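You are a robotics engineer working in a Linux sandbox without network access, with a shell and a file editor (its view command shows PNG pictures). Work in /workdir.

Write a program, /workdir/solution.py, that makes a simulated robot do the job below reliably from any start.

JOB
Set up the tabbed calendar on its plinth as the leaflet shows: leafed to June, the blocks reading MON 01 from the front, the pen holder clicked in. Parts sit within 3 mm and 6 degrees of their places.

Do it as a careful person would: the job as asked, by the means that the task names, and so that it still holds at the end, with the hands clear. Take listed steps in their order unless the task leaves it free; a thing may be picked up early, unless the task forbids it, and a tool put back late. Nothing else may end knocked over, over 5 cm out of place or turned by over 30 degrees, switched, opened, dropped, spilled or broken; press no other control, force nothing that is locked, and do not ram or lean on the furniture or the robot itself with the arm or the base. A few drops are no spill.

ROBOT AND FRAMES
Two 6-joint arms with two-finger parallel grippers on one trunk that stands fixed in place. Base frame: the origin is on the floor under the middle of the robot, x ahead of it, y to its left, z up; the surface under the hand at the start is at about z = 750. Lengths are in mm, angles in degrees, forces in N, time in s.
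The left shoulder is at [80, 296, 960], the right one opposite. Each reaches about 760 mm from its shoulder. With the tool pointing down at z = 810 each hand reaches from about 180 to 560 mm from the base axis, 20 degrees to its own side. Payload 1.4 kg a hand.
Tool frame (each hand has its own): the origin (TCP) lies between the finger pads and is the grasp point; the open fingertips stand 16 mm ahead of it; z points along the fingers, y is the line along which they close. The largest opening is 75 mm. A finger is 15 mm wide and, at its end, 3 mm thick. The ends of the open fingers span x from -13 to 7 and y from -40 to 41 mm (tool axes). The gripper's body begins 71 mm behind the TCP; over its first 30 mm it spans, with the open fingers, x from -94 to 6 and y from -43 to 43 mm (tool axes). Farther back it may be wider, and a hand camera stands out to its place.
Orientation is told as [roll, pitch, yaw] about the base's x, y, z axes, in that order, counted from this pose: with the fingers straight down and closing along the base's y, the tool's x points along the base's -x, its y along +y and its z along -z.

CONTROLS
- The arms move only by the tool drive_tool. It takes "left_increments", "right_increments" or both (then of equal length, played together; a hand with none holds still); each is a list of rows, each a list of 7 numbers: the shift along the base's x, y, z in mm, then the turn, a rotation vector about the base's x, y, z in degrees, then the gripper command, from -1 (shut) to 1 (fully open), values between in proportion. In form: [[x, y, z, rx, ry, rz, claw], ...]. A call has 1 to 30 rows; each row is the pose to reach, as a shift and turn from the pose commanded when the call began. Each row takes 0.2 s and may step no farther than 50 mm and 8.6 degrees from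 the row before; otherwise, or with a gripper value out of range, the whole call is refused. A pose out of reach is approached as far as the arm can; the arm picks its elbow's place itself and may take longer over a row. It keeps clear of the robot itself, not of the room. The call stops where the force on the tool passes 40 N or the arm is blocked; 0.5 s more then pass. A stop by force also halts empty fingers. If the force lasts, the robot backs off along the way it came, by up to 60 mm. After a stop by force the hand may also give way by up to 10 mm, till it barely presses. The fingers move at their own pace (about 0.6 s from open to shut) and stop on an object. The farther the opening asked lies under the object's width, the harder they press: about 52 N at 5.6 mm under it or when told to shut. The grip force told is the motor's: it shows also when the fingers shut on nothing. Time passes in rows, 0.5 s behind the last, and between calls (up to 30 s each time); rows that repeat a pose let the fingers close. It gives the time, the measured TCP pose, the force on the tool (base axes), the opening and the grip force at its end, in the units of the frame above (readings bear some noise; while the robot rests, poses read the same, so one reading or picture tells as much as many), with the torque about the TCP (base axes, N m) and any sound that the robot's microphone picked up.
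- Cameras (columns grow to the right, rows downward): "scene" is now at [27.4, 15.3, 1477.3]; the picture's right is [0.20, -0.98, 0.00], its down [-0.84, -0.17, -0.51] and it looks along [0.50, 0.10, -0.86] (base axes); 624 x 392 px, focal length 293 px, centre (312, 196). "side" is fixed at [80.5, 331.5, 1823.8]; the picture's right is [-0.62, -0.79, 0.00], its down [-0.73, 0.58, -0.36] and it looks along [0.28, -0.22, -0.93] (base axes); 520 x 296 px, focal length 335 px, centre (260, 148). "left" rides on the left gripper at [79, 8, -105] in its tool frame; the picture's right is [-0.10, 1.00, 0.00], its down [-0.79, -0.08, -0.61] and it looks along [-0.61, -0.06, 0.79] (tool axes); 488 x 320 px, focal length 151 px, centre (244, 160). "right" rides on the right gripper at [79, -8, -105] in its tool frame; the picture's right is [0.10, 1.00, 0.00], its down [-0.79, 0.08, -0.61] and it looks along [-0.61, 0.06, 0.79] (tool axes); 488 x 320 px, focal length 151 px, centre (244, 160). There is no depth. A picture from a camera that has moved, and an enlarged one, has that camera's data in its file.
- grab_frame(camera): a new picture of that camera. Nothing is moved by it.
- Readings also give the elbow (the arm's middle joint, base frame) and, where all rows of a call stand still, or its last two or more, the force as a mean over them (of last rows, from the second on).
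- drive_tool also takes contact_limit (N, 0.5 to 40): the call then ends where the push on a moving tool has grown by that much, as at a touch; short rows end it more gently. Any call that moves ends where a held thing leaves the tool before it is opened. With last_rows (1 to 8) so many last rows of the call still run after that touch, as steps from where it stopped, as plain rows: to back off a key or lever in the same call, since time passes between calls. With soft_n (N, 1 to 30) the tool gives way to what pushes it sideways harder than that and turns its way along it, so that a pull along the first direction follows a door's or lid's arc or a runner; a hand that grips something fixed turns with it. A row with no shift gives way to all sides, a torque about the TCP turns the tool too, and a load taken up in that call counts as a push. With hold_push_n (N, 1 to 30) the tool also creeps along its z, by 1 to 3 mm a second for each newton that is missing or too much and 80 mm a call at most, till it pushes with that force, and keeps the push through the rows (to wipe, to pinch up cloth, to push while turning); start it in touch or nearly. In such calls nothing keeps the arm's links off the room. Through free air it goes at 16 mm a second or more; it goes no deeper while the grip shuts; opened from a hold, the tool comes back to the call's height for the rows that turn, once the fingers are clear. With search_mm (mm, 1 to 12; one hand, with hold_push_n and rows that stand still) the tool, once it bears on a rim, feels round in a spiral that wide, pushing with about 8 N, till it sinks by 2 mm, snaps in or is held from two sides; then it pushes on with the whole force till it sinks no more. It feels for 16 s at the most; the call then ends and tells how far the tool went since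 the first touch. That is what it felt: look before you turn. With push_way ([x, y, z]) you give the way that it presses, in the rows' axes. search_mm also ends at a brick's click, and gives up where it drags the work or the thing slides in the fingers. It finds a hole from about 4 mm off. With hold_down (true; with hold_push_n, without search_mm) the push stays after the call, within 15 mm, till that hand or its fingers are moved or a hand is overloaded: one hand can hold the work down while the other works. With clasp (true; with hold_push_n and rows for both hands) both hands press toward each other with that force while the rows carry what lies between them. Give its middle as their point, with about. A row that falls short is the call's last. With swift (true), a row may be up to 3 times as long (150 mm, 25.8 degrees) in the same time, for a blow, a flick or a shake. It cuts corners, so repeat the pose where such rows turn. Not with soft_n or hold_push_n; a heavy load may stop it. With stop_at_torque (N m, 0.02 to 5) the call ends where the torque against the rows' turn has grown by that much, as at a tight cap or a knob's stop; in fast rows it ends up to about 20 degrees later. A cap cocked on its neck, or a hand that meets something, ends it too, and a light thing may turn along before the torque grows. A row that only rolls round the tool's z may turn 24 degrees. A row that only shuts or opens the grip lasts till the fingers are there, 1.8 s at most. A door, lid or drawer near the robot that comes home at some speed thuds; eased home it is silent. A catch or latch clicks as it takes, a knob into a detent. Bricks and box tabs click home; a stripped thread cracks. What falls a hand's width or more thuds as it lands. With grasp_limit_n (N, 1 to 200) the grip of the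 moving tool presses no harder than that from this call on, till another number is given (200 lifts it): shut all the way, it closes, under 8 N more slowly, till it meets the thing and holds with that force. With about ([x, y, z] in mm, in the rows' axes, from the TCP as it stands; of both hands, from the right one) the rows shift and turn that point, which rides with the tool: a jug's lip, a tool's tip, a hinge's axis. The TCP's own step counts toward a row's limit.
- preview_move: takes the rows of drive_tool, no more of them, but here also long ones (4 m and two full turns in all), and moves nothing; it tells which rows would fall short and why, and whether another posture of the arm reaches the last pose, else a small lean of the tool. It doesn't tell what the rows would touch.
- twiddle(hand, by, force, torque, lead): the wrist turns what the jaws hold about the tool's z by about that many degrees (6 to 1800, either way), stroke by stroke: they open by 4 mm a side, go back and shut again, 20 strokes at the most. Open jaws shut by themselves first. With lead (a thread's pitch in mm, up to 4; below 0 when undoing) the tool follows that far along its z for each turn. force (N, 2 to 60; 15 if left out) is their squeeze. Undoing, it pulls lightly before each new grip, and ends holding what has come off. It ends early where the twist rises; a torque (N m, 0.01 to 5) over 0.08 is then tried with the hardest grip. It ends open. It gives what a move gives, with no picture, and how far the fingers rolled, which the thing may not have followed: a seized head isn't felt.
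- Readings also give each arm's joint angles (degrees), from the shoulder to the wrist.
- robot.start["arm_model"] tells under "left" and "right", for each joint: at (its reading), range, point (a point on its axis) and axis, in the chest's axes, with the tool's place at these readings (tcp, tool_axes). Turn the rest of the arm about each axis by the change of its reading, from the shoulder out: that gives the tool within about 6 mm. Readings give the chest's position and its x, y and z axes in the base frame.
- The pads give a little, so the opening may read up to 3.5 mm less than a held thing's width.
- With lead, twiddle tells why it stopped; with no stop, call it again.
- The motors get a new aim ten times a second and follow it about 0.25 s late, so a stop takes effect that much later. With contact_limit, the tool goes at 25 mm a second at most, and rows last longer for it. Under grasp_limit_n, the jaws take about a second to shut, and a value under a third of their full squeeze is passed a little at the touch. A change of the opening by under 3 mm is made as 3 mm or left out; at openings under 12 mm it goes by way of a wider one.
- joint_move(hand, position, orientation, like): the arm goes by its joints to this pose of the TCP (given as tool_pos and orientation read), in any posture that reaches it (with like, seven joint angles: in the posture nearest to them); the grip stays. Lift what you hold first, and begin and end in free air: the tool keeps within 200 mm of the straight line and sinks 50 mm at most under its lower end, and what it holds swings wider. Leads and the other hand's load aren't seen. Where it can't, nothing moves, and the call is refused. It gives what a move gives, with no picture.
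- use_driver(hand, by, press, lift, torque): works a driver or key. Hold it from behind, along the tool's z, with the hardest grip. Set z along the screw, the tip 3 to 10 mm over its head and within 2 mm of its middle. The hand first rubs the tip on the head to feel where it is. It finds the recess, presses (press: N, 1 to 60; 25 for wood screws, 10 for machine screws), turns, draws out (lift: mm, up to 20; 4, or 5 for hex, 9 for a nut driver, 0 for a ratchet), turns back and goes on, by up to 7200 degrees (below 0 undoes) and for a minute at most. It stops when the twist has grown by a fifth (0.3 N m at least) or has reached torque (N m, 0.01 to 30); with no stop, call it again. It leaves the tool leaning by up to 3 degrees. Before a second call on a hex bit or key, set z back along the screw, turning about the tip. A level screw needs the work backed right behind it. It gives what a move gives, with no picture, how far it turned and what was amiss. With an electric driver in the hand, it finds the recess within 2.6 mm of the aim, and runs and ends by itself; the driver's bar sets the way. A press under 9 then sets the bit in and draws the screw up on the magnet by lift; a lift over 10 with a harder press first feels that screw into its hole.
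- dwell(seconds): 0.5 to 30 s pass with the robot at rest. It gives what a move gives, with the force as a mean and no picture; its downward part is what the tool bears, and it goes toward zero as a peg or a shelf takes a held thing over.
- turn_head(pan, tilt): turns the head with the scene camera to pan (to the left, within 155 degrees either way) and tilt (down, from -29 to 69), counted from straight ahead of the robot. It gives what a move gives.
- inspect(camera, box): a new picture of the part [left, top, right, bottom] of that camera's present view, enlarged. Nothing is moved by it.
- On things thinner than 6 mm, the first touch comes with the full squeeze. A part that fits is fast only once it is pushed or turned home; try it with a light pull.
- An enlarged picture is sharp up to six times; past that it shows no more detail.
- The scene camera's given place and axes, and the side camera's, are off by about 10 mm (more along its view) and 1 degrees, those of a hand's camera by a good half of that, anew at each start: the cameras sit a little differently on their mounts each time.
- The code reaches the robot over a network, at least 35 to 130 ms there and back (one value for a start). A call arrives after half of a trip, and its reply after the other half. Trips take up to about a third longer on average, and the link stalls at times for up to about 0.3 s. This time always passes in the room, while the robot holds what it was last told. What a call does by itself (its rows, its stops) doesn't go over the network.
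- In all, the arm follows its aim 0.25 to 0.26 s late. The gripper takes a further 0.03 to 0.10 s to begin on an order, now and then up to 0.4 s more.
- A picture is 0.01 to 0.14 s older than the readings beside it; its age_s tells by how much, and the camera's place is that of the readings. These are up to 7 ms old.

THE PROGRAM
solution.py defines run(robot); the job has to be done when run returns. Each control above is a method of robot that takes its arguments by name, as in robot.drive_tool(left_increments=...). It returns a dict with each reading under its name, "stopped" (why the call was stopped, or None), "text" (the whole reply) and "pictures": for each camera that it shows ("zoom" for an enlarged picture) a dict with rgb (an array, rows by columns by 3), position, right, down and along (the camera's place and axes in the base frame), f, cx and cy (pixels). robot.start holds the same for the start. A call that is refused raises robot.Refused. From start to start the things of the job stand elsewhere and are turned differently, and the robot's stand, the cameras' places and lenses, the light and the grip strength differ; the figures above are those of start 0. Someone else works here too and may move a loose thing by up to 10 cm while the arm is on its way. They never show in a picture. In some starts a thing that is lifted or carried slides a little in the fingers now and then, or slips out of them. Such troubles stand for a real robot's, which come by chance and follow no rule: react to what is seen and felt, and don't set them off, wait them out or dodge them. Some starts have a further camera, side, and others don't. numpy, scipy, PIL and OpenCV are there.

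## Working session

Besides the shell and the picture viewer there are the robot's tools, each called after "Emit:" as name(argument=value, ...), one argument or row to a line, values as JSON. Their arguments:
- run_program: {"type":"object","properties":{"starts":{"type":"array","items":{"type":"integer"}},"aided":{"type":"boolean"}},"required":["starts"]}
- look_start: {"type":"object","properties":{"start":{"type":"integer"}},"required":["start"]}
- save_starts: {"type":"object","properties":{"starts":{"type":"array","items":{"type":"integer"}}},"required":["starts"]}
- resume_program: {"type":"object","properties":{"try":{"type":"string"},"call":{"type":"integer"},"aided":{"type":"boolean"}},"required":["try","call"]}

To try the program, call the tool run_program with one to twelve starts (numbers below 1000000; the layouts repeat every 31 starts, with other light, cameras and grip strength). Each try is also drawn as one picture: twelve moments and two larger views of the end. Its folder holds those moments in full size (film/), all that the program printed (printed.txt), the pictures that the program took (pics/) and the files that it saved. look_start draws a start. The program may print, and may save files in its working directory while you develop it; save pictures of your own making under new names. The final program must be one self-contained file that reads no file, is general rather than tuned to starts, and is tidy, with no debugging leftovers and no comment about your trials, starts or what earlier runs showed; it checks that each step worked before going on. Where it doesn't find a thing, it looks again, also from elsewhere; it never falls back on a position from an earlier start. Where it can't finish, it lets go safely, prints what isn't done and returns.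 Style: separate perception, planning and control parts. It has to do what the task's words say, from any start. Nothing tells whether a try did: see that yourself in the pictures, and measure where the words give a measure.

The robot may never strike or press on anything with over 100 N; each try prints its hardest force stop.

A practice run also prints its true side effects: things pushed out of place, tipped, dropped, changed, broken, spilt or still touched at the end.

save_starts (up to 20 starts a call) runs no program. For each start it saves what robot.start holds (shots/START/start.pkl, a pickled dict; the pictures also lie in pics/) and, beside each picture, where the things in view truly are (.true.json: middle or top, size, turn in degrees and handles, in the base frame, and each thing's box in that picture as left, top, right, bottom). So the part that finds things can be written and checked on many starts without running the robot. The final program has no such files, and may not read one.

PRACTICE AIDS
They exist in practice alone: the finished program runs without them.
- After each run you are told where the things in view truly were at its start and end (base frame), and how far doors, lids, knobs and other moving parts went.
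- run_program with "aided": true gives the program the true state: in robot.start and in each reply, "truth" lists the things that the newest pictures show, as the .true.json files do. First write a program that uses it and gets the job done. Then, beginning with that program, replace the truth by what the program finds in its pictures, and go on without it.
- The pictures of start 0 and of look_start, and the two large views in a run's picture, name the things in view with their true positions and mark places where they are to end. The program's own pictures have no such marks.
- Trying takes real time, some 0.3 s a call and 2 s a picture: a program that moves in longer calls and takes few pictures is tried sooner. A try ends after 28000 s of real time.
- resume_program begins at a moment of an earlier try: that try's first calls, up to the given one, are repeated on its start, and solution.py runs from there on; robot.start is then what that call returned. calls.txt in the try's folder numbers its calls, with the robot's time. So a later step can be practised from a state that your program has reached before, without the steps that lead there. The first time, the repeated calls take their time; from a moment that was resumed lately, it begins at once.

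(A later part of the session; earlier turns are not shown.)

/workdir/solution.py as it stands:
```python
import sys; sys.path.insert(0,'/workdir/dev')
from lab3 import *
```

Emit:
run_program(
  starts=[10,11,14,16,17,18,19,3,6,9],
  aided=true,
)

```text
start 10: the program ran to its end; ended at 528 s after 504 calls; force stops 0; side effects: none; picture: runs/051_start10/film.png
truly, at the start (base frame, mm): calendar plinth middle [466.0, 62.0, 764.0], turned -90.0 degrees; date cube middle [303.0, -261.0, 770.0], turned -145.0 degrees; tabbed calendar middle [433.0, 400.0, 794.0], turned -90.0 degrees; weekday block middle [378.0, -217.0, 770.0], turned -101.0 degrees; date cube middle [401.0, -339.0, 769.0], turned -60.0 degrees; desk pen middle [537.0, -230.0, 827.0], turned -90.0 degrees; pen holder middle [538.0, -172.0, 807.0], turned -90.0 degrees; back board middle [422.0, 400.0, 792.0], turned to -0.0 degrees (shut 0.0, open 28.0); tabbed february leaf middle [442.0, 402.0, 798.0], turned to -0.0 degrees (shut 0.0, open 329.0); tabbed april leaf middle [443.0, 402.0, 798.0], turned to -0.0 degrees (shut 0.0, open 329.0); tabbed january leaf middle [442.0, 398.0, 798.0], turned to -0.0 degrees (shut 0.0, open 329.0); tabbed june leaf middle [443.0, 402.0, 797.0], turned to -0.0 degrees (shut 0.0, open 329.0); tabbed march leaf middle [443.0, 398.0, 798.0], turned to -0.0 degrees (shut 0.0, open 329.0); tabbed august leaf middle [443.0, 402.0, 797.0], turned to -0.0 degrees (shut 0.0, open 329.0); tabbed may leaf middle [443.0, 398.0, 797.0], turned to -0.0 degrees (shut 0.0, open 329.0); tabbed october leaf middle [444.0, 402.0, 796.0], turned to -0.0 degrees (shut 0.0, open 329.0)
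truly, at the end (base frame, mm): calendar plinth middle [466.0, 63.0, 764.0], turned -90.0 degrees; date cube middle [303.0, -261.0, 770.0], turned -145.0 degrees; tabbed calendar middle [484.0, 81.0, 861.0], turned -90.0 degrees; weekday block middle [378.0, -217.0, 770.0], turned -101.0 degrees; date cube middle [401.0, -340.0, 768.0], turned -61.0 degrees; desk pen middle [537.0, -230.0, 827.0], turned -90.0 degrees; pen holder middle [538.0, -172.0, 807.0], turned -90.0 degrees; pen middle [400.0, -605.0, 755.0], turned 5.0 degrees; memo block middle [461.0, 399.0, 773.0], turned -91.0 degrees; pen middle [440.0, -560.0, 755.0], turned -10.0 degrees; highlighter middle [420.0, -655.0, 759.0], turned -4.0 degrees; pad of post slips middle [370.0, -800.0, 754.0], turned -86.0 degrees; sticky notes middle [590.0, -630.0, 755.0], turned -78.0 degrees
truly, parts that move: back board turns from 0 (shut) to 28 (open) degrees: -0 at the start, -0 to -0 on the way, -0 at the end; tabbed february leaf turns from 0 (shut) to 329 (open) degrees: -0 at the start, -0 to -0 on the way, -0 at the end; tabbed april leaf turns from 0 (shut) to 329 (open) degrees: -0 at the start, -0 to -0 on the way, -0 at the end; tabbed january leaf turns from 0 (shut) to 329 (open) degrees: -0 at the start, -0 to -0 on the way, -0 at the end; tabbed june leaf turns from 0 (shut) to 329 (open) degrees: -0 at the start, -0 to -0 on the way, -0 at the end; tabbed march leaf turns from 0 (shut) to 329 (open) degrees: -0 at the start, -0 to -0 on the way, -0 at the end; tabbed august leaf turns from 0 (shut) to 329 (open) degrees: -0 at the start, -0 to -0 on the way, -0 at the end; tabbed may leaf turns from 0 (shut) to 329 (open) degrees: -0 at the start, -0 to -0 on the way, -0 at the end
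Not done: standing the calendar in the grooves; leafing to June; centring the calendar; seating the weekday block; seating the white cube; seating the red cube; seating the pen holder; seating the desk pen.

start 11: the program ran to its end; ended at 524 s after 440 calls; force stops 0; side effects: none; picture: runs/051_start11/film.png
truly, at the start (base frame, mm): calendar plinth middle [466.0, 62.0, 764.0], turned -90.0 degrees; date cube middle [283.0, -119.0, 770.0], turned 106.0 degrees; tabbed calendar middle [433.0, 400.0, 794.0], turned -90.0 degrees; weekday block middle [391.0, -213.0, 770.0], turned 173.0 degrees; date cube middle [347.0, -278.0, 770.0], turned 63.0 degrees; desk pen middle [537.0, -230.0, 827.0], turned -90.0 degrees; pen holder middle [538.0, -172.0, 807.0], turned -90.0 degrees; desk pad middle [438.0, 100.0, 752.0], turned -90.0 degrees; pen middle [400.0, -605.0, 755.0], turned 5.0 degrees; pen middle [440.0, -560.0, 755.0], turned -10.0 degrees; back board middle [422.0, 400.0, 792.0], turned to -0.0 degrees (shut 0.0, open 28.0); tabbed january leaf middle [442.0, 398.0, 798.0], turned to -0.0 degrees (shut 0.0, open 329.0); tabbed march leaf middle [442.0, 398.0, 798.0], turned to -0.0 degrees (shut 0.0, open 329.0); tabbed may leaf middle [443.0, 398.0, 797.0], turned to -0.0 degrees (shut 0.0, open 329.0); tabbed july leaf middle [443.0, 398.0, 797.0], turned to -0.0 degrees (shut 0.0, open 329.0); tabbed september leaf middle [443.0, 398.0, 796.0], turned to -0.0 degrees (shut 0.0, open 329.0)
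truly, at the end (base frame, mm): calendar plinth middle [465.0, 62.0, 764.0], turned -90.0 degrees; date cube middle [403.0, 84.0, 782.0], turned -89.0 degrees; tabbed calendar middle [476.0, 79.0, 855.0], turned -90.0 degrees; weekday block middle [402.0, 142.0, 782.0], turned -90.0 degrees; date cube middle [403.0, 42.0, 782.0], turned -90.0 degrees; desk pen middle [412.0, -76.0, 846.0], turned -15.0 degrees; pen holder middle [413.0, -73.0, 791.0], turned -77.0 degrees; memo block middle [462.0, 400.0, 773.0], turned -90.0 degrees; pen middle [400.0, -605.0, 755.0], turned 5.0 degrees; pen middle [440.0, -560.0, 755.0], turned -10.0 degrees; highlighter middle [420.0, -655.0, 759.0], turned -4.0 degrees; pad of post slips middle [370.0, -800.0, 754.0], turned -86.0 degrees; sticky notes middle [590.0, -630.0, 755.0], turned -78.0 degrees
truly, parts that move: back board turns from 0 (shut) to 28 (open) degrees: -0 at the start, -0 to 28 on the way, 27.9 at the end; tabbed january leaf turns from 0 (shut) to 329 (open) degrees: -0 at the start, -0 to 329.8 on the way, 329.3 at the end; tabbed march leaf turns from 0 (shut) to 329 (open) degrees: -0 at the start, -0 to 329.3 on the way, 329.3 at the end; tabbed may leaf turns from 0 (shut) to 329 (open) degrees: -0 at the start, -0 to 329.3 on the way, 329.3 at the end; tabbed july leaf turns from 0 (shut) to 329 (open) degrees: -0 at the start, -0 to -0 on the way, -0 at the end; tabbed september leaf turns from 0 (shut) to 329 (open) degrees: -0 at the start, -0 to -0 on the way, -0 at the end; tabbed february leaf turns from 0 (shut) to 329 (open) degrees: -0 at the start, -0 to 329.3 on the way, 329.3 at the end; tabbed april leaf turns from 0 (shut) to 329 (open) degrees: -0 at the start, -0 to 329.3 on the way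, 329.3 at the end
The calendar is set up.

start 14: the program ran to its end; ended at 608 s after 510 calls; force stops 0; side effects: none; picture: runs/051_start14/film.png
truly, at the start (base frame, mm): calendar plinth middle [512.0, 116.0, 764.0], turned -90.0 degrees; date cube middle [352.0, 155.0, 770.0], turned 13.0 degrees; tabbed calendar middle [482.0, 454.0, 794.0], turned -90.0 degrees; weekday block middle [412.0, -156.0, 770.0], turned -82.0 degrees; date cube middle [362.0, -175.0, 770.0], turned 99.0 degrees; desk pen middle [581.0, -177.0, 827.0], turned -90.0 degrees; pen holder middle [582.0, -119.0, 807.0], turned -90.0 degrees; desk pad middle [484.0, 154.0, 752.0], turned -90.0 degrees; pen middle [450.0, -555.0, 755.0], turned 5.0 degrees; pen middle [490.0, -510.0, 755.0], turned -10.0 degrees; highlighter middle [470.0, -605.0, 759.0], turned -4.0 degrees; back board middle [471.0, 454.0, 792.0], turned to -0.0 degrees (shut 0.0, open 28.0); tabbed january leaf middle [491.0, 452.0, 798.0], turned to -0.0 degrees (shut 0.0, open 329.0); tabbed march leaf middle [491.0, 452.0, 798.0], turned to -0.0 degrees (shut 0.0, open 329.0); tabbed may leaf middle [492.0, 452.0, 797.0], turned to -0.0 degrees (shut 0.0, open 329.0); tabbed february leaf middle [491.0, 455.0, 798.0], turned to -0.0 degrees (shut 0.0, open 329.0)
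truly, at the end (base frame, mm): calendar plinth middle [512.0, 116.0, 764.0], turned -90.0 degrees; date cube middle [451.0, 139.0, 782.0], turned -91.0 degrees; tabbed calendar middle [526.0, 133.0, 855.0], turned -91.0 degrees; weekday block middle [450.0, 196.0, 782.0], turned -90.0 degrees; date cube middle [450.0, 98.0, 782.0], turned -91.0 degrees; desk pen middle [460.0, -18.0, 846.0], turned -76.0 degrees; pen holder middle [458.0, -18.0, 791.0], turned -90.0 degrees; pen middle [450.0, -555.0, 755.0], turned 5.0 degrees; memo block middle [511.0, 453.0, 773.0], turned -91.0 degrees; pen middle [490.0, -510.0, 755.0], turned -10.0 degrees; highlighter middle [470.0, -605.0, 759.0], turned -4.0 degrees; pad of post slips middle [420.0, -750.0, 754.0], turned -86.0 degrees
truly, parts that move: back board turns from 0 (shut) to 28 (open) degrees: -0 at the start, -0 to 28 on the way, 27.8 at the end; tabbed january leaf turns from 0 (shut) to 329 (open) degrees: -0 at the start, -0 to 330 on the way, 329.4 at the end; tabbed march leaf turns from 0 (shut) to 329 (open) degrees: -0 at the start, -0 to 329.6 on the way, 329.4 at the end; tabbed may leaf turns from 0 (shut) to 329 (open) degrees: -0 at the start, -0 to 329.4 on the way, 329.4 at the end; tabbed february leaf turns from 0 (shut) to 329 (open) degrees: -0 at the start, -0 to 330 on the way, 329.4 at the end; tabbed april leaf turns from 0 (shut) to 329 (open) degrees: -0 at the start, -0 to 329.6 on the way, 329.4 at the end; tabbed june leaf turns from 0 (shut) to 329 (open) degrees: -0 at the start, -0 to -0 on the way, -0 at the end; tabbed august leaf turns from 0 (shut) to 329 (open) degrees: -0 at the start, -0 to -0 on the way, -0 at the end
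Trouble: the desk pen missed its holder.
Trouble: the desk pen missed its holder.
The calendar is set up.

start 16: the program ran to its end; ended at 597 s after 483 calls; force stops 0; side effects: none; picture: runs/051_start16/film.png
truly, at the start (base frame, mm): calendar plinth middle [427.0, 100.0, 764.0], turned -89.0 degrees; date cube middle [299.0, 111.0, 770.0], turned -149.0 degrees; tabbed calendar middle [383.0, 400.0, 794.0], turned -90.0 degrees; weekday block middle [337.0, -224.0, 770.0], turned -5.0 degrees; date cube middle [409.0, -206.0, 770.0], turned 158.0 degrees; desk pen middle [487.0, -230.0, 827.0], turned -90.0 degrees; pen holder middle [488.0, -172.0, 807.0], turned -90.0 degrees; desk pad middle [388.0, 100.0, 752.0], turned -90.0 degrees; tabbed january leaf middle [392.0, 398.0, 798.0], turned to -0.0 degrees (shut 0.0, open 329.0); tabbed march leaf middle [393.0, 398.0, 798.0], turned to -0.0 degrees (shut 0.0, open 329.0); tabbed may leaf middle [393.0, 398.0, 797.0], turned to -0.0 degrees (shut 0.0, open 329.0); tabbed july leaf middle [393.0, 398.0, 797.0], turned to -0.0 degrees (shut 0.0, open 329.0); back board middle [372.0, 400.0, 792.0], turned to -0.0 degrees (shut 0.0, open 28.0); tabbed september leaf middle [394.0, 398.0, 796.0], turned to -0.0 degrees (shut 0.0, open 329.0); tabbed november leaf middle [394.0, 398.0, 796.0], turned to -0.0 degrees (shut 0.0, open 329.0); tabbed february leaf middle [392.0, 402.0, 798.0], turned to -0.0 degrees (shut 0.0, open 329.0)
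truly, at the end (base frame, mm): calendar plinth middle [427.0, 100.0, 764.0], turned -89.0 degrees; date cube middle [365.0, 122.0, 782.0], turned -90.0 degrees; tabbed calendar middle [441.0, 118.0, 855.0], turned -90.0 degrees; weekday block middle [364.0, 179.0, 782.0], turned -89.0 degrees; date cube middle [365.0, 80.0, 782.0], turned -90.0 degrees; desk pen middle [375.0, -36.0, 846.0], turned -74.0 degrees; pen holder middle [376.0, -35.0, 791.0], turned -81.0 degrees; pen middle [390.0, -560.0, 755.0], turned -10.0 degrees; pen middle [350.0, -605.0, 755.0], turned 5.0 degrees; memo block middle [412.0, 400.0, 773.0], turned -91.0 degrees; highlighter middle [370.0, -655.0, 759.0], turned -4.0 degrees; sticky notes middle [540.0, -630.0, 755.0], turned -78.0 degrees; pad of post slips middle [320.0, -800.0, 754.0], turned -86.0 degrees; drilled block middle [488.0, -200.0, 772.0], turned -91.0 degrees
truly, parts that move: tabbed january leaf turns from 0 (shut) to 329 (open) degrees: -0 at the start, -0 to 329.8 on the way, 329.2 at the end; tabbed march leaf turns from 0 (shut) to 329 (open) degrees: -0 at the start, -0 to 329.4 on the way, 329.2 at the end; tabbed may leaf turns from 0 (shut) to 329 (open) degrees: -0 at the start, -0 to 329.2 on the way, 329.2 at the end; tabbed july leaf turns from 0 (shut) to 329 (open) degrees: -0 at the start, -0 to -0 on the way, -0 at the end; back board turns from 0 (shut) to 28 (open) degrees: -0 at the start, -0 to 28 on the way, 28 at the end; tabbed september leaf turns from 0 (shut) to 329 (open) degrees: -0 at the start, -0 to -0 on the way, -0 at the end; tabbed november leaf turns from 0 (shut) to 329 (open) degrees: -0 at the start, -0 to -0 on the way, -0 at the end; tabbed february leaf turns from 0 (shut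) to 329 (open) degrees: -0 at the start, -0 to 329.8 on the way, 329.2 at the end
The calendar is set up.

start 17: the program ran to its end; ended at 512 s after 427 calls; force stops 0; side effects: none; picture: runs/051_start17/film.png
truly, at the start (base frame, mm): calendar plinth middle [459.0, -53.0, 764.0], turned -91.0 degrees; date cube middle [457.0, -253.0, 770.0], turned -93.0 degrees; tabbed calendar middle [430.0, 285.0, 794.0], turned -91.0 degrees; weekday block middle [374.0, -340.0, 770.0], turned -171.0 degrees; date cube middle [287.0, -205.0, 770.0], turned -82.0 degrees; desk pen middle [527.0, -347.0, 827.0], turned -91.0 degrees; pen holder middle [528.0, -289.0, 807.0], turned -91.0 degrees; desk pad middle [431.0, -15.0, 752.0], turned -91.0 degrees; back board middle [419.0, 285.0, 792.0], turned to -0.0 degrees (shut 0.0, open 28.0); tabbed january leaf middle [439.0, 283.0, 798.0], turned to -0.0 degrees (shut 0.0, open 329.0); tabbed march leaf middle [439.0, 283.0, 798.0], turned to -0.0 degrees (shut 0.0, open 329.0); tabbed may leaf middle [440.0, 283.0, 797.0], turned to -0.0 degrees (shut 0.0, open 329.0); tabbed july leaf middle [440.0, 283.0, 797.0], turned to -0.0 degrees (shut 0.0, open 329.0); tabbed september leaf middle [440.0, 283.0, 796.0], turned to -0.0 degrees (shut 0.0, open 329.0); tabbed november leaf middle [441.0, 283.0, 796.0], turned to -0.0 degrees (shut 0.0, open 329.0); tabbed february leaf middle [439.0, 286.0, 798.0], turned to -0.0 degrees (shut 0.0, open 329.0)
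truly, at the end (base frame, mm): calendar plinth middle [458.0, -53.0, 764.0], turned -91.0 degrees; date cube middle [396.0, -29.0, 782.0], turned -91.0 degrees; tabbed calendar middle [469.0, -35.0, 855.0], turned -91.0 degrees; weekday block middle [397.0, 28.0, 782.0], turned -91.0 degrees; date cube middle [396.0, -70.0, 782.0], turned -91.0 degrees; desk pen middle [405.0, -188.0, 846.0], turned -1.0 degrees; pen holder middle [403.0, -186.0, 791.0], turned 91.0 degrees; memo block middle [456.0, 285.0, 773.0], turned -92.0 degrees; pen middle [440.0, -660.0, 755.0], turned -10.0 degrees; pen middle [400.0, -705.0, 755.0], turned 5.0 degrees; highlighter middle [420.0, -755.0, 759.0], turned -4.0 degrees; drilled block middle [526.0, -317.0, 772.0], turned -90.0 degrees
truly, parts that move: back board turns from 0 (shut) to 28 (open) degrees: -0 at the start, -0 to 28 on the way, 28 at the end; tabbed january leaf turns from 0 (shut) to 329 (open) degrees: -0 at the start, -0 to 329.4 on the way, 329.2 at the end; tabbed march leaf turns from 0 (shut) to 329 (open) degrees: -0 at the start, -0 to 329.2 on the way, 329.2 at the end; tabbed may leaf turns from 0 (shut) to 329 (open) degrees: -0 at the start, -0 to 329.2 on the way, 329.2 at the end; tabbed july leaf turns from 0 (shut) to 329 (open) degrees: -0 at the start, -0 to -0 on the way, -0 at the end; tabbed september leaf turns from 0 (shut) to 329 (open) degrees: -0 at the start, -0 to -0 on the way, -0 at the end; tabbed november leaf turns from 0 (shut) to 329 (open) degrees: -0 at the start, -0 to -0 on the way, -0 at the end; tabbed february leaf turns from 0 (shut) to 329 (open) degrees: -0 at the start, -0 to 329.2 on the way, 329.2 at the end
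Trouble: the pen holder is not where it was.
Trouble: the pen holder is not where it was.
Trouble: the pen holder did not sink into its hole.
The calendar is set up.

start 18: the program ran to its end; ended at 547 s after 440 calls; force stops 0; side effects: none; picture: runs/051_start18/film.png
truly, at the start (base frame, mm): calendar plinth middle [466.0, -38.0, 764.0], turned -90.0 degrees; date cube middle [306.0, 8.0, 770.0], turned -103.0 degrees; tabbed calendar middle [433.0, 300.0, 794.0], turned -90.0 degrees; weekday block middle [368.0, -310.0, 770.0], turned -82.0 degrees; date cube middle [439.0, -388.0, 770.0], turned 40.0 degrees; desk pen middle [537.0, -330.0, 827.0], turned -90.0 degrees; pen holder middle [538.0, -272.0, 807.0], turned -90.0 degrees; back board middle [422.0, 300.0, 792.0], turned to -0.0 degrees (shut 0.0, open 28.0); tabbed february leaf middle [442.0, 302.0, 798.0], turned to -0.0 degrees (shut 0.0, open 329.0); tabbed april leaf middle [443.0, 302.0, 798.0], turned to -0.0 degrees (shut 0.0, open 329.0); tabbed june leaf middle [443.0, 302.0, 797.0], turned to -0.0 degrees (shut 0.0, open 329.0); tabbed january leaf middle [442.0, 298.0, 798.0], turned to -0.0 degrees (shut 0.0, open 329.0); tabbed august leaf middle [443.0, 302.0, 797.0], turned to -0.0 degrees (shut 0.0, open 329.0); tabbed march leaf middle [443.0, 298.0, 798.0], turned to -0.0 degrees (shut 0.0, open 329.0); tabbed october leaf middle [444.0, 302.0, 796.0], turned to -0.0 degrees (shut 0.0, open 329.0); tabbed may leaf middle [443.0, 298.0, 797.0], turned to -0.0 degrees (shut 0.0, open 329.0)
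truly, at the end (base frame, mm): calendar plinth middle [466.0, -38.0, 764.0], turned -90.0 degrees; date cube middle [403.0, -15.0, 782.0], turned -90.0 degrees; tabbed calendar middle [478.0, -19.0, 855.0], turned -91.0 degrees; weekday block middle [403.0, 43.0, 782.0], turned -90.0 degrees; date cube middle [404.0, -56.0, 782.0], turned -89.0 degrees; desk pen middle [537.0, -330.0, 827.0], turned -90.0 degrees; pen holder middle [538.0, -272.0, 807.0], turned -90.0 degrees; memo block middle [463.0, 300.0, 773.0], turned -90.0 degrees; pen middle [440.0, -660.0, 755.0], turned -10.0 degrees; pen middle [400.0, -705.0, 755.0], turned 5.0 degrees; highlighter middle [420.0, -755.0, 759.0], turned -4.0 degrees; drilled block middle [538.0, -300.0, 772.0], turned -90.0 degrees
truly, parts that move: back board turns from 0 (shut) to 28 (open) degrees: -0 at the start, -0 to 28 on the way, 28 at the end; tabbed february leaf turns from 0 (shut) to 329 (open) degrees: -0 at the start, -0 to 330 on the way, 329.2 at the end; tabbed april leaf turns from 0 (shut) to 329 (open) degrees: -0 at the start, -0 to 329.5 on the way, 329.2 at the end; tabbed june leaf turns from 0 (shut) to 329 (open) degrees: -0 at the start, -0 to -0 on the way, -0 at the end; tabbed january leaf turns from 0 (shut) to 329 (open) degrees: -0 at the start, -0 to 330 on the way, 329.2 at the end; tabbed august leaf turns from 0 (shut) to 329 (open) degrees: -0 at the start, -0 to -0 on the way, -0 at the end; tabbed march leaf turns from 0 (shut) to 329 (open) degrees: -0 at the start, -0 to 329.5 on the way, 329.2 at the end; tabbed october leaf turns from 0 (shut) to 329 (open) degrees: -0 at the start, -0 to -0 on the way, -0 at the end
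Trouble: the red cube is not where it was.
Trouble: the pen holder is not where it was.
Trouble: the pen holder is not where it was.
Trouble: the pen holder is not where it was.
Trouble: the pen holder is not where it was.
Trouble: the pen holder is not where it was.
Trouble: the pen holder is not where it was.
Trouble: the pen holder is not where it was.
Not done: seating the pen holder; seating the desk pen.

start 19: the program ran to its end; ended at 595 s after 466 calls; force stops 0; side effects: none; picture: runs/051_start19/film.png
truly, at the start (base frame, mm): calendar plinth middle [516.0, -88.0, 764.0], turned -90.0 degrees; date cube middle [324.0, -149.0, 769.0], turned 18.0 degrees; tabbed calendar middle [483.0, 250.0, 794.0], turned -90.0 degrees; weekday block middle [446.0, -369.0, 770.0], turned 1.0 degrees; date cube middle [484.0, -498.0, 768.0], turned 23.0 degrees; desk pen middle [587.0, -380.0, 827.0], turned -90.0 degrees; pen holder middle [588.0, -322.0, 807.0], turned -90.0 degrees; desk pad middle [488.0, -50.0, 752.0], turned -90.0 degrees; back board middle [472.0, 250.0, 792.0], turned to -0.0 degrees (shut 0.0, open 28.0); tabbed january leaf middle [492.0, 248.0, 798.0], turned to -0.0 degrees (shut 0.0, open 329.0); tabbed march leaf middle [493.0, 248.0, 798.0], turned to -0.0 degrees (shut 0.0, open 329.0); tabbed may leaf middle [493.0, 248.0, 797.0], turned to -0.0 degrees (shut 0.0, open 329.0); tabbed july leaf middle [493.0, 248.0, 797.0], turned to -0.0 degrees (shut 0.0, open 329.0); tabbed september leaf middle [494.0, 248.0, 796.0], turned to -0.0 degrees (shut 0.0, open 329.0); tabbed february leaf middle [492.0, 252.0, 798.0], turned to -0.0 degrees (shut 0.0, open 329.0); tabbed november leaf middle [494.0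, 248.0, 796.0], turned to -0.0 degrees (shut 0.0, open 329.0)
truly, at the end (base frame, mm): calendar plinth middle [515.0, -88.0, 764.0], turned -90.0 degrees; date cube middle [452.0, -66.0, 782.0], turned -91.0 degrees; tabbed calendar middle [528.0, -70.0, 855.0], turned -91.0 degrees; weekday block middle [453.0, -8.0, 782.0], turned -90.0 degrees; date cube middle [452.0, -106.0, 782.0], turned -90.0 degrees; desk pen middle [463.0, -224.0, 846.0], turned -120.0 degrees; pen holder middle [462.0, -223.0, 791.0], turned 0.0 degrees; pen middle [490.0, -710.0, 755.0], turned -10.0 degrees; pen middle [450.0, -755.0, 755.0], turned 5.0 degrees; memo block middle [511.0, 250.0, 773.0], turned -91.0 degrees; drilled block middle [585.0, -348.0, 772.0], turned -89.0 degrees
truly, parts that move: back board turns from 0 (shut) to 28 (open) degrees: -0 at the start, -0 to 27.7 on the way, 27.6 at the end; tabbed january leaf turns from 0 (shut) to 329 (open) degrees: -0 at the start, -0 to 330.2 on the way, 329.6 at the end; tabbed march leaf turns from 0 (shut) to 329 (open) degrees: -0 at the start, -0 to 330 on the way, 329.6 at the end; tabbed may leaf turns from 0 (shut) to 329 (open) degrees: -0 at the start, -0 to 329.6 on the way, 329.6 at the end; tabbed july leaf turns from 0 (shut) to 329 (open) degrees: -0 at the start, -0 to -0 on the way, -0 at the end; tabbed september leaf turns from 0 (shut) to 329 (open) degrees: -0 at the start, -0 to -0 on the way, -0 at the end; tabbed february leaf turns from 0 (shut) to 329 (open) degrees: -0 at the start, -0 to 330.2 on the way, 329.6 at the end; tabbed november leaf turns from 0 (shut) to 329 (open) degrees: -0 at the start, -0 to -0 on the way, -0 at the end
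The calendar is set up.

start 3: the program ran to its end; ended at 569 s after 459 calls; force stops 0; side effects: none; picture: runs/051_start3/film.png
truly, at the start (base frame, mm): calendar plinth middle [510.0, 42.0, 764.0], turned -90.0 degrees; date cube middle [654.0, -266.0, 768.0], turned 10.0 degrees; tabbed calendar middle [480.0, 379.0, 794.0], turned -90.0 degrees; weekday block middle [396.0, -213.0, 770.0], turned -174.0 degrees; date cube middle [467.0, -317.0, 770.0], turned -122.0 degrees; desk pen middle [579.0, -251.0, 827.0], turned -90.0 degrees; pen holder middle [580.0, -193.0, 807.0], turned -90.0 degrees; desk pad middle [482.0, 79.0, 752.0], turned -90.0 degrees; back board middle [468.0, 379.0, 792.0], turned to -0.0 degrees (shut 0.0, open 28.0); pen middle [450.0, -655.0, 755.0], turned 5.0 degrees; pen middle [490.0, -610.0, 755.0], turned -10.0 degrees; tabbed january leaf middle [488.0, 377.0, 798.0], turned to -0.0 degrees (shut 0.0, open 329.0); tabbed march leaf middle [489.0, 377.0, 798.0], turned to -0.0 degrees (shut 0.0, open 329.0); tabbed may leaf middle [489.0, 377.0, 797.0], turned to -0.0 degrees (shut 0.0, open 329.0); tabbed july leaf middle [489.0, 377.0, 797.0], turned to -0.0 degrees (shut 0.0, open 329.0); tabbed september leaf middle [490.0, 377.0, 796.0], turned to -0.0 degrees (shut 0.0, open 329.0)
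truly, at the end (base frame, mm): calendar plinth middle [510.0, 42.0, 764.0], turned -90.0 degrees; date cube middle [447.0, 64.0, 782.0], turned -90.0 degrees; tabbed calendar middle [521.0, 60.0, 855.0], turned -91.0 degrees; weekday block middle [448.0, 122.0, 782.0], turned -90.0 degrees; date cube middle [447.0, 24.0, 782.0], turned -90.0 degrees; desk pen middle [457.0, -93.0, 846.0], turned -135.0 degrees; pen holder middle [456.0, -93.0, 791.0], turned -136.0 degrees; memo block middle [509.0, 379.0, 773.0], turned -91.0 degrees; pen middle [450.0, -655.0, 755.0], turned 5.0 degrees; pen middle [490.0, -610.0, 755.0], turned -10.0 degrees; highlighter middle [470.0, -705.0, 759.0], turned -4.0 degrees
truly, parts that move: back board turns from 0 (shut) to 28 (open) degrees: -0 at the start, -0 to 28 on the way, 28 at the end; tabbed january leaf turns from 0 (shut) to 329 (open) degrees: -0 at the start, -0 to 330.2 on the way, 329.2 at the end; tabbed march leaf turns from 0 (shut) to 329 (open) degrees: -0 at the start, -0 to 329.6 on the way, 329.2 at the end; tabbed may leaf turns from 0 (shut) to 329 (open) degrees: -0 at the start, -0 to 329.2 on the way, 329.2 at the end; tabbed july leaf turns from 0 (shut) to 329 (open) degrees: -0 at the start, -0 to -0 on the way, -0 at the end; tabbed september leaf turns from 0 (shut) to 329 (open) degrees: -0 at the start, -0 to -0 on the way, -0 at the end; tabbed february leaf turns from 0 (shut) to 329 (open) degrees: -0 at the start, -0 to 330 on the way, 329.2 at the end; tabbed april leaf turns from 0 (shut) to 329 (open) degrees: -0 at the start, -0 to 329.3 on the way, 329.2 at the end
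Trouble: the pen holder did not sink into its hole.
The calendar is set up.

start 6: the program ran to its end; ended at 450 s after 376 calls; force stops 0; side effects: none; picture: runs/051_start6/film.png
truly, at the start (base frame, mm): calendar plinth middle [505.0, 39.0, 764.0], turned -90.0 degrees; date cube middle [455.0, -334.0, 770.0], turned 112.0 degrees; tabbed calendar middle [473.0, 377.0, 794.0], turned -90.0 degrees; weekday block middle [407.0, -233.0, 770.0], turned -82.0 degrees; date cube middle [339.0, -297.0, 770.0], turned -173.0 degrees; desk pen middle [576.0, -253.0, 827.0], turned -90.0 degrees; pen holder middle [577.0, -195.0, 807.0], turned -90.0 degrees; desk pad middle [477.0, 77.0, 752.0], turned -90.0 degrees; pen middle [450.0, -655.0, 755.0], turned 5.0 degrees; pen middle [490.0, -610.0, 755.0], turned -10.0 degrees; back board middle [462.0, 377.0, 792.0], turned to -0.0 degrees (shut 0.0, open 28.0); tabbed january leaf middle [482.0, 375.0, 798.0], turned to -0.0 degrees (shut 0.0, open 329.0); tabbed march leaf middle [482.0, 375.0, 798.0], turned to -0.0 degrees (shut 0.0, open 329.0); tabbed may leaf middle [483.0, 375.0, 797.0], turned to -0.0 degrees (shut 0.0, open 329.0); tabbed july leaf middle [483.0, 375.0, 797.0], turned to -0.0 degrees (shut 0.0, open 329.0); tabbed september leaf middle [483.0, 375.0, 796.0], turned to -0.0 degrees (shut 0.0, open 329.0)
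truly, at the end (base frame, mm): calendar plinth middle [505.0, 39.0, 764.0], turned -90.0 degrees; date cube middle [443.0, 62.0, 782.0], turned -90.0 degrees; tabbed calendar middle [516.0, 58.0, 855.0], turned -90.0 degrees; weekday block middle [443.0, 119.0, 782.0], turned -90.0 degrees; date cube middle [443.0, 22.0, 782.0], turned -90.0 degrees; desk pen middle [449.0, -95.0, 846.0], turned -90.0 degrees; pen holder middle [452.0, -95.0, 791.0], turned -136.0 degrees; memo block middle [502.0, 377.0, 773.0], turned -90.0 degrees; pen middle [450.0, -655.0, 755.0], turned 5.0 degrees; pen middle [490.0, -610.0, 755.0], turned -10.0 degrees; highlighter middle [470.0, -705.0, 759.0], turned -4.0 degrees
truly, parts that move: back board turns from 0 (shut) to 28 (open) degrees: -0 at the start, -0 to 28 on the way, 28 at the end; tabbed january leaf turns from 0 (shut) to 329 (open) degrees: -0 at the start, -0 to 329.5 on the way, 329.2 at the end; tabbed march leaf turns from 0 (shut) to 329 (open) degrees: -0 at the start, -0 to 329.3 on the way, 329.2 at the end; tabbed may leaf turns from 0 (shut) to 329 (open) degrees: -0 at the start, -0 to 329.2 on the way, 329.2 at the end; tabbed july leaf turns from 0 (shut) to 329 (open) degrees: -0 at the start, -0 to -0 on the way, -0 at the end; tabbed september leaf turns from 0 (shut) to 329 (open) degrees: -0 at the start, -0 to -0 on the way, -0 at the end; tabbed february leaf turns from 0 (shut) to 329 (open) degrees: -0 at the start, -0 to 329.5 on the way, 329.2 at the end; tabbed april leaf turns from 0 (shut) to 329 (open) degrees: -0 at the start, -0 to 329.3 on the way, 329.2 at the end
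The calendar is set up.

start 9: the program ran to its end; ended at 529 s after 436 calls; force stops 0; side effects: none; picture: runs/051_start9/film.png
truly, at the start (base frame, mm): calendar plinth middle [459.0, 31.0, 764.0], turned -90.0 degrees; date cube middle [318.0, -33.0, 770.0], turned 39.0 degrees; tabbed calendar middle [425.0, 369.0, 794.0], turned -90.0 degrees; weekday block middle [349.0, -227.0, 770.0], turned -41.0 degrees; date cube middle [426.0, -369.0, 769.0], turned 150.0 degrees; desk pen middle [533.0, -261.0, 827.0], turned -90.0 degrees; pen holder middle [533.0, -203.0, 807.0], turned -90.0 degrees; desk pad middle [431.0, 69.0, 752.0], turned -90.0 degrees; back board middle [413.0, 369.0, 792.0], turned to -0.0 degrees (shut 0.0, open 28.0); tabbed january leaf middle [434.0, 367.0, 798.0], turned to -0.0 degrees (shut 0.0, open 329.0); tabbed march leaf middle [434.0, 367.0, 798.0], turned to -0.0 degrees (shut 0.0, open 329.0); tabbed may leaf middle [434.0, 367.0, 797.0], turned to -0.0 degrees (shut 0.0, open 329.0); tabbed july leaf middle [434.0, 367.0, 797.0], turned to -0.0 degrees (shut 0.0, open 329.0); tabbed september leaf middle [435.0, 367.0, 796.0], turned to -0.0 degrees (shut 0.0, open 329.0); tabbed november leaf middle [435.0, 367.0, 796.0], turned to -0.0 degrees (shut 0.0, open 329.0); tabbed february leaf middle [433.0, 371.0, 798.0], turned to -0.0 degrees (shut 0.0, open 329.0)
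truly, at the end (base frame, mm): calendar plinth middle [459.0, 32.0, 764.0], turned -90.0 degrees; date cube middle [396.0, 55.0, 782.0], turned -90.0 degrees; tabbed calendar middle [471.0, 51.0, 855.0], turned -90.0 degrees; weekday block middle [396.0, 111.0, 782.0], turned -90.0 degrees; date cube middle [396.0, 13.0, 782.0], turned -90.0 degrees; desk pen middle [405.0, -105.0, 846.0], turned -14.0 degrees; pen holder middle [406.0, -103.0, 791.0], turned -72.0 degrees; memo block middle [454.0, 369.0, 773.0], turned -90.0 degrees; pen middle [400.0, -655.0, 755.0], turned 5.0 degrees; pen middle [440.0, -610.0, 755.0], turned -10.0 degrees; highlighter middle [420.0, -705.0, 759.0], turned -4.0 degrees
truly, parts that move: back board turns from 0 (shut) to 28 (open) degrees: -0 at the start, -0 to 28 on the way, 27.9 at the end; tabbed january leaf turns from 0 (shut) to 329 (open) degrees: -0 at the start, -0 to 330.1 on the way, 329.3 at the end; tabbed march leaf turns from 0 (shut) to 329 (open) degrees: -0 at the start, -0 to 329.8 on the way, 329.3 at the end; tabbed may leaf turns from 0 (shut) to 329 (open) degrees: -0 at the start, -0 to 329.4 on the way, 329.3 at the end; tabbed july leaf turns from 0 (shut) to 329 (open) degrees: -0 at the start, -0 to -0 on the way, -0 at the end; tabbed september leaf turns from 0 (shut) to 329 (open) degrees: -0 at the start, -0 to -0 on the way, -0 at the end; tabbed november leaf turns from 0 (shut) to 329 (open) degrees: -0 at the start, -0 to -0 on the way, -0 at the end; tabbed february leaf turns from 0 (shut) to 329 (open) degrees: -0 at the start, -0 to 330.1 on the way, 329.3 at the end
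The calendar is set up.
```

```bash
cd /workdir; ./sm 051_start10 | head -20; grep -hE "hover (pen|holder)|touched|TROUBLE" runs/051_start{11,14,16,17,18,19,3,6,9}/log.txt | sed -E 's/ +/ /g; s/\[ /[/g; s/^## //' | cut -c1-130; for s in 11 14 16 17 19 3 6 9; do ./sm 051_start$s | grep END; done
```

```text
== 051_start10
stand_calendar None call 137 t 151.6 
stand_calendar None call 208 t 223.2 
stand_calendar None call 281 t 296.8 
stand_calendar None call 353 t 368.2 
stand_calendar None call 428 t 446.7 
stand_calendar None call 501 t 521.5 
END cale[-0.4 6.7 5.2] 0/81
hover holder right true-believed [2.7 2.9 -0.8] tilt 15 15 toolz [-0.2 0.2 -1. ] grip [0.2 0.1 -1.7 0.1 0.7 0. ] call 361
touched true-believed [3.4 2.7 -0.7] shift [0.1 -0.3 0.5] call 363
hover pen right true-believed [3.3 0.9 -1.1] tilt 2 0 toolz [-0.3 0.1 -1. ] grip [-0.6 0.3 -4.3 -0. -0.9 0. ] call 414
hover holder right true-believed [-1.1 6. -8.3] tilt 15 15 toolz [-0.2 0.5 -0.8] grip [3.5 0.4 -6. -0.2 -0.1 -0. ] call 399
touched true-believed [4.4 -6.9 0.1] shift [-15.3 -3.4 7.8] call 401
hover pen right true-believed [0.2 0.7 -1.3] tilt 1 0 toolz [0. 0.5 -0.9] grip [-0.9 0.8 -3.1 -0. -1.2 0. ] call 445
TROUBLE seat_pen the desk pen missed its holder call 449 t 548.4 [68.0, 8.8]
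hover pen right true-believed [-0.5 0.2 -0.4] tilt 0 0 toolz [-0. 0.5 -0.9] grip [-1.7 0.4 -2.6 0.2 -1.4 -0. ] call 464
TROUBLE seat_pen the desk pen missed its holder call 468 t 570.4 [68.0, 8.8]
hover pen right true-believed [-0.5 -0.6 -0.6] tilt 1 0 toolz [-0. 0.5 -0.9] grip [-2.5 0.5 -2.2 0.2 -1.7 0. ] call 484
hover holder right true-believed [-0.7 -0.5 0.3] tilt 15 15 toolz [-0.2 0.2 -1. ] grip [-0.2 -0.2 -0.2 0.3 0.5 0. ] call 400
touched true-believed [0.6 -0.1 0.5] shift [0. -0. 0.] call 402
hover pen right true-believed [-1.7 -1.5 -4.1] tilt 1 0 toolz [-0.1 0.3 -1. ] grip [-1.2 0.7 -3.3 0. -1. 0. ] call 457
TROUBLE seat_holder the pen holder is not where it was call 281 t 368.7 [36.1, 42.1]
TROUBLE seat_holder the pen holder is not where it was call 296 t 386.1 [36.1, 42.1]
hover holder right true-believed [2.4 1.6 -1.1] tilt 16 15 toolz [-0.1 0.3 -1. ] grip [-0.3 0.2 -1.2 0. -0.5 0. ] call 327
touched true-believed [4.1 1.8 -0.7] shift [-0.6 0.6 1.3] call 329
TROUBLE seat_holder the pen holder did not sink into its hole call 340 t 436.1 [36.1, 17.9]
hover holder right true-believed [1.1 1.5 1.2] tilt 13 14 toolz [-0.2 -0.1 -1. ] grip [-0.5 0.2 -1.1 0.1 -0.5 -0. ] call 356
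touched true-believed [0.6 1.2 -0.6] shift [0.1 -0.2 -0.6] call 358
hover pen right true-believed [2.6 1. -1. ] tilt 1 0 toolz [-0.3 0.1 -1. ] grip [-0.8 0.2 -2.5 -0. -0.7 0. ] call 401
TROUBLE seat_red the red cube is not where it was call 271 t 353.2 [0.0, 45.9]
TROUBLE seat_holder the pen holder is not where it was call 347 t 437.3 [0.0, 41.9]
TROUBLE seat_holder the pen holder is not where it was call 360 t 453.3 [0.0, 41.9]
TROUBLE seat_holder the pen holder is not where it was call 375 t 471.4 [0.0, 41.9]
TROUBLE seat_holder the pen holder is not where it was call 389 t 488.1 [0.0, 41.9]
TROUBLE seat_holder the pen holder is not where it was call 403 t 505.2 [0.0, 41.9]
TROUBLE seat_holder the pen holder is not where it was call 417 t 522.2 [0.0, 41.9]
TROUBLE seat_holder the pen holder is not where it was call 432 t 540.3 [0.0, 41.9]
hover holder right true-believed [-6.7 -0.1 -2.8] tilt 15 15 toolz [-0.4 0.2 -0.9] grip [0.4 0.2 -2.8 -0. -1. 0. ] call 393
touched true-believed [-2.2 -1.3 0.2] shift [-0.9 -4.8 3.9] call 395
hover pen right true-believed [3.2 1. -3. ] tilt 1 0 toolz [0.4 0.4 -0.9] grip [-0.3 -0.1 -3.4 0.1 -1.1 0. ] call 440
hover holder right true-believed [-2.6 -3.5 0.8] tilt 15 14 toolz [0.1 0.4 -0.9] grip [-2.4 0. 0.6 -0. -2.4 -0. ] call 358
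touched true-believed [-3.1 -4.1 -1.2] shift [0. -0. -0.] call 360
TROUBLE seat_holder the pen holder did not sink into its hole call 372 t 475.7 [0.0, 17.9]
hover holder right true-believed [0.9 -1.8 -0.8] tilt 17 16 toolz [0.5 0.5 -0.8] grip [-2.5 0.1 0.6 -0. -2.6 0. ] call 387
touched true-believed [-0.3 -3.4 -1.4] shift [-1.2 1.1 0.6] call 389
hover pen right true-believed [0.2 -3.6 -2.4] tilt 1 0 toolz [0.1 0.4 -0.9] grip [0.5 -0. -0.8 0. 0.1 0. ] call 433
hover holder right true-believed [-2.3 -2.7 0.1] tilt 16 15 toolz [0.1 0.5 -0.9] grip [-2.3 -0.2 -0.1 0.1 -1.8 -0. ] call 305
touched true-believed [-1.8 -2.7 -0.9] shift [0.4 -0.2 -0.3] call 307
hover pen right true-believed [0. -0.6 -1.8] tilt 1 0 toolz [0.1 0.4 -0.9] grip [0.6 0. -3.4 -0. -0.4 0. ] call 350
hover holder right true-believed [1.5 0.7 0.1] tilt 16 15 toolz [-0.1 0.2 -1. ] grip [0.9 0.2 -1.9 -0.2 1.6 -0. ] call 355
touched true-believed [-0.2 0.3 -0.3] shift [-0. 0.1 -0.1] call 357
hover pen right true-believed [1. 0.2 -1.9] tilt 2 0 toolz [-0.3 0.1 -1. ] grip [-0.7 0.4 -5.6 -0. -1.1 0. ] call 410
END cube[0.7 0.4 -0.3] 1/0 cale[0.6 -0.3 -0.8] 0/76 bloc[-0.4 -0.6 -0.3] 0/0 cube[1.7 0.4 -0.3] 0/0 pen[3.9 0.4 0. ] 75/3 hold[0.9 1.4 0. ] 13/1
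END cube[-0.3 1.4 -0.3] -1/0 cale[0.6 2.7 -0.8] -1/76 bloc[-0.4 0.4 -0.3] 0/0 cube[-0.3 0.4 -0.3] -1/0 pen[-0.1 1.4 0. ] 14/1 hold[-0.1 -0.6 0. ] 0/1
END cube[-0.4 0.8 -0.3] -1/0 cale[-0.2 3. -0.8] -1/76 bloc[-0.5 0.8 -0.3] 0/0 cube[0.6 0.1 -0.3] -1/0 pen[1. -1. 0.] 15/2 hold[-0. 0.1 0. ] 8/0
END cube[-0.2 -0. -0.3] 0/0 cale[-0.6 -0.6 -0.8] 0/76 bloc[-0.3 -0. -0.3] 0/0 cube[-0.2 0.7 -0.3] 0/0 pen[1.8 2.8 0. ] 90/2 hold[-0.2 0.7 0. ] -178/0
END cube[0.7 -0.6 -0.3] -1/0 cale[-0.4 1.7 -0.8] -1/76 bloc[-0.4 0.4 -0.3] 0/0 cube[-0.3 -0.6 -0.3] 0/0 pen[1.9 1.4 0. ] -30/1 hold[0.9 0.4 0. ] 90/1
END cube[0.7 -0.6 -0.3] 0/0 cale[-0.4 -0.3 -0.8] -1/76 bloc[-0.4 0.4 -0.3] 0/0 cube[-0.3 -0.6 -0.3] 0/0 pen[0.9 0.4 0. ] -45/2 hold[0.9 -0.6 0. ] -46/0
END cube[-0.3 0.4 -0.3] 0/0 cale[-1.4 -0.3 -0.8] 0/76 bloc[-0.4 0.4 -0.3] 0/0 cube[-1.3 0.4 -0.3] 0/0 pen[-0.1 -2.6 0. ] 0/3 hold[-0.1 0.4 0. ] -46/1
END cube[-0.3 -0.6 -0.3] 0/0 cale[-1.4 0.7 -0.8] 0/76 bloc[0.6 -0.6 -0.3] 0/0 cube[0.7 -0.6 -0.3] 0/0 pen[2.9 -0.6 0. ] 76/2 hold[0.9 0.4 0. ] 18/1
```

View /workdir/runs/051_start10/film.png

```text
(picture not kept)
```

```bash
cd /workdir && ls && wc -l src/* && cat solution.py && cat rs sm tr dbg py
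```

```text
build.py
dbg
dev
final.py
mont.py
pics
py
rs
runs
shots
show
sm
solution.py
src
start0
tr
      0 src/__pycache__
    302 src/arms.py
    107 src/cell.py
    108 src/eyes.py
    127 src/geometry.py
      6 src/header.txt
    481 src/job.py
    281 src/parts.py
    366 src/plans.py
    186 src/room.py
    218 src/survey.py
    401 src/vision.py
   2583 totalwc: src/__pycache__: Is a directory
```

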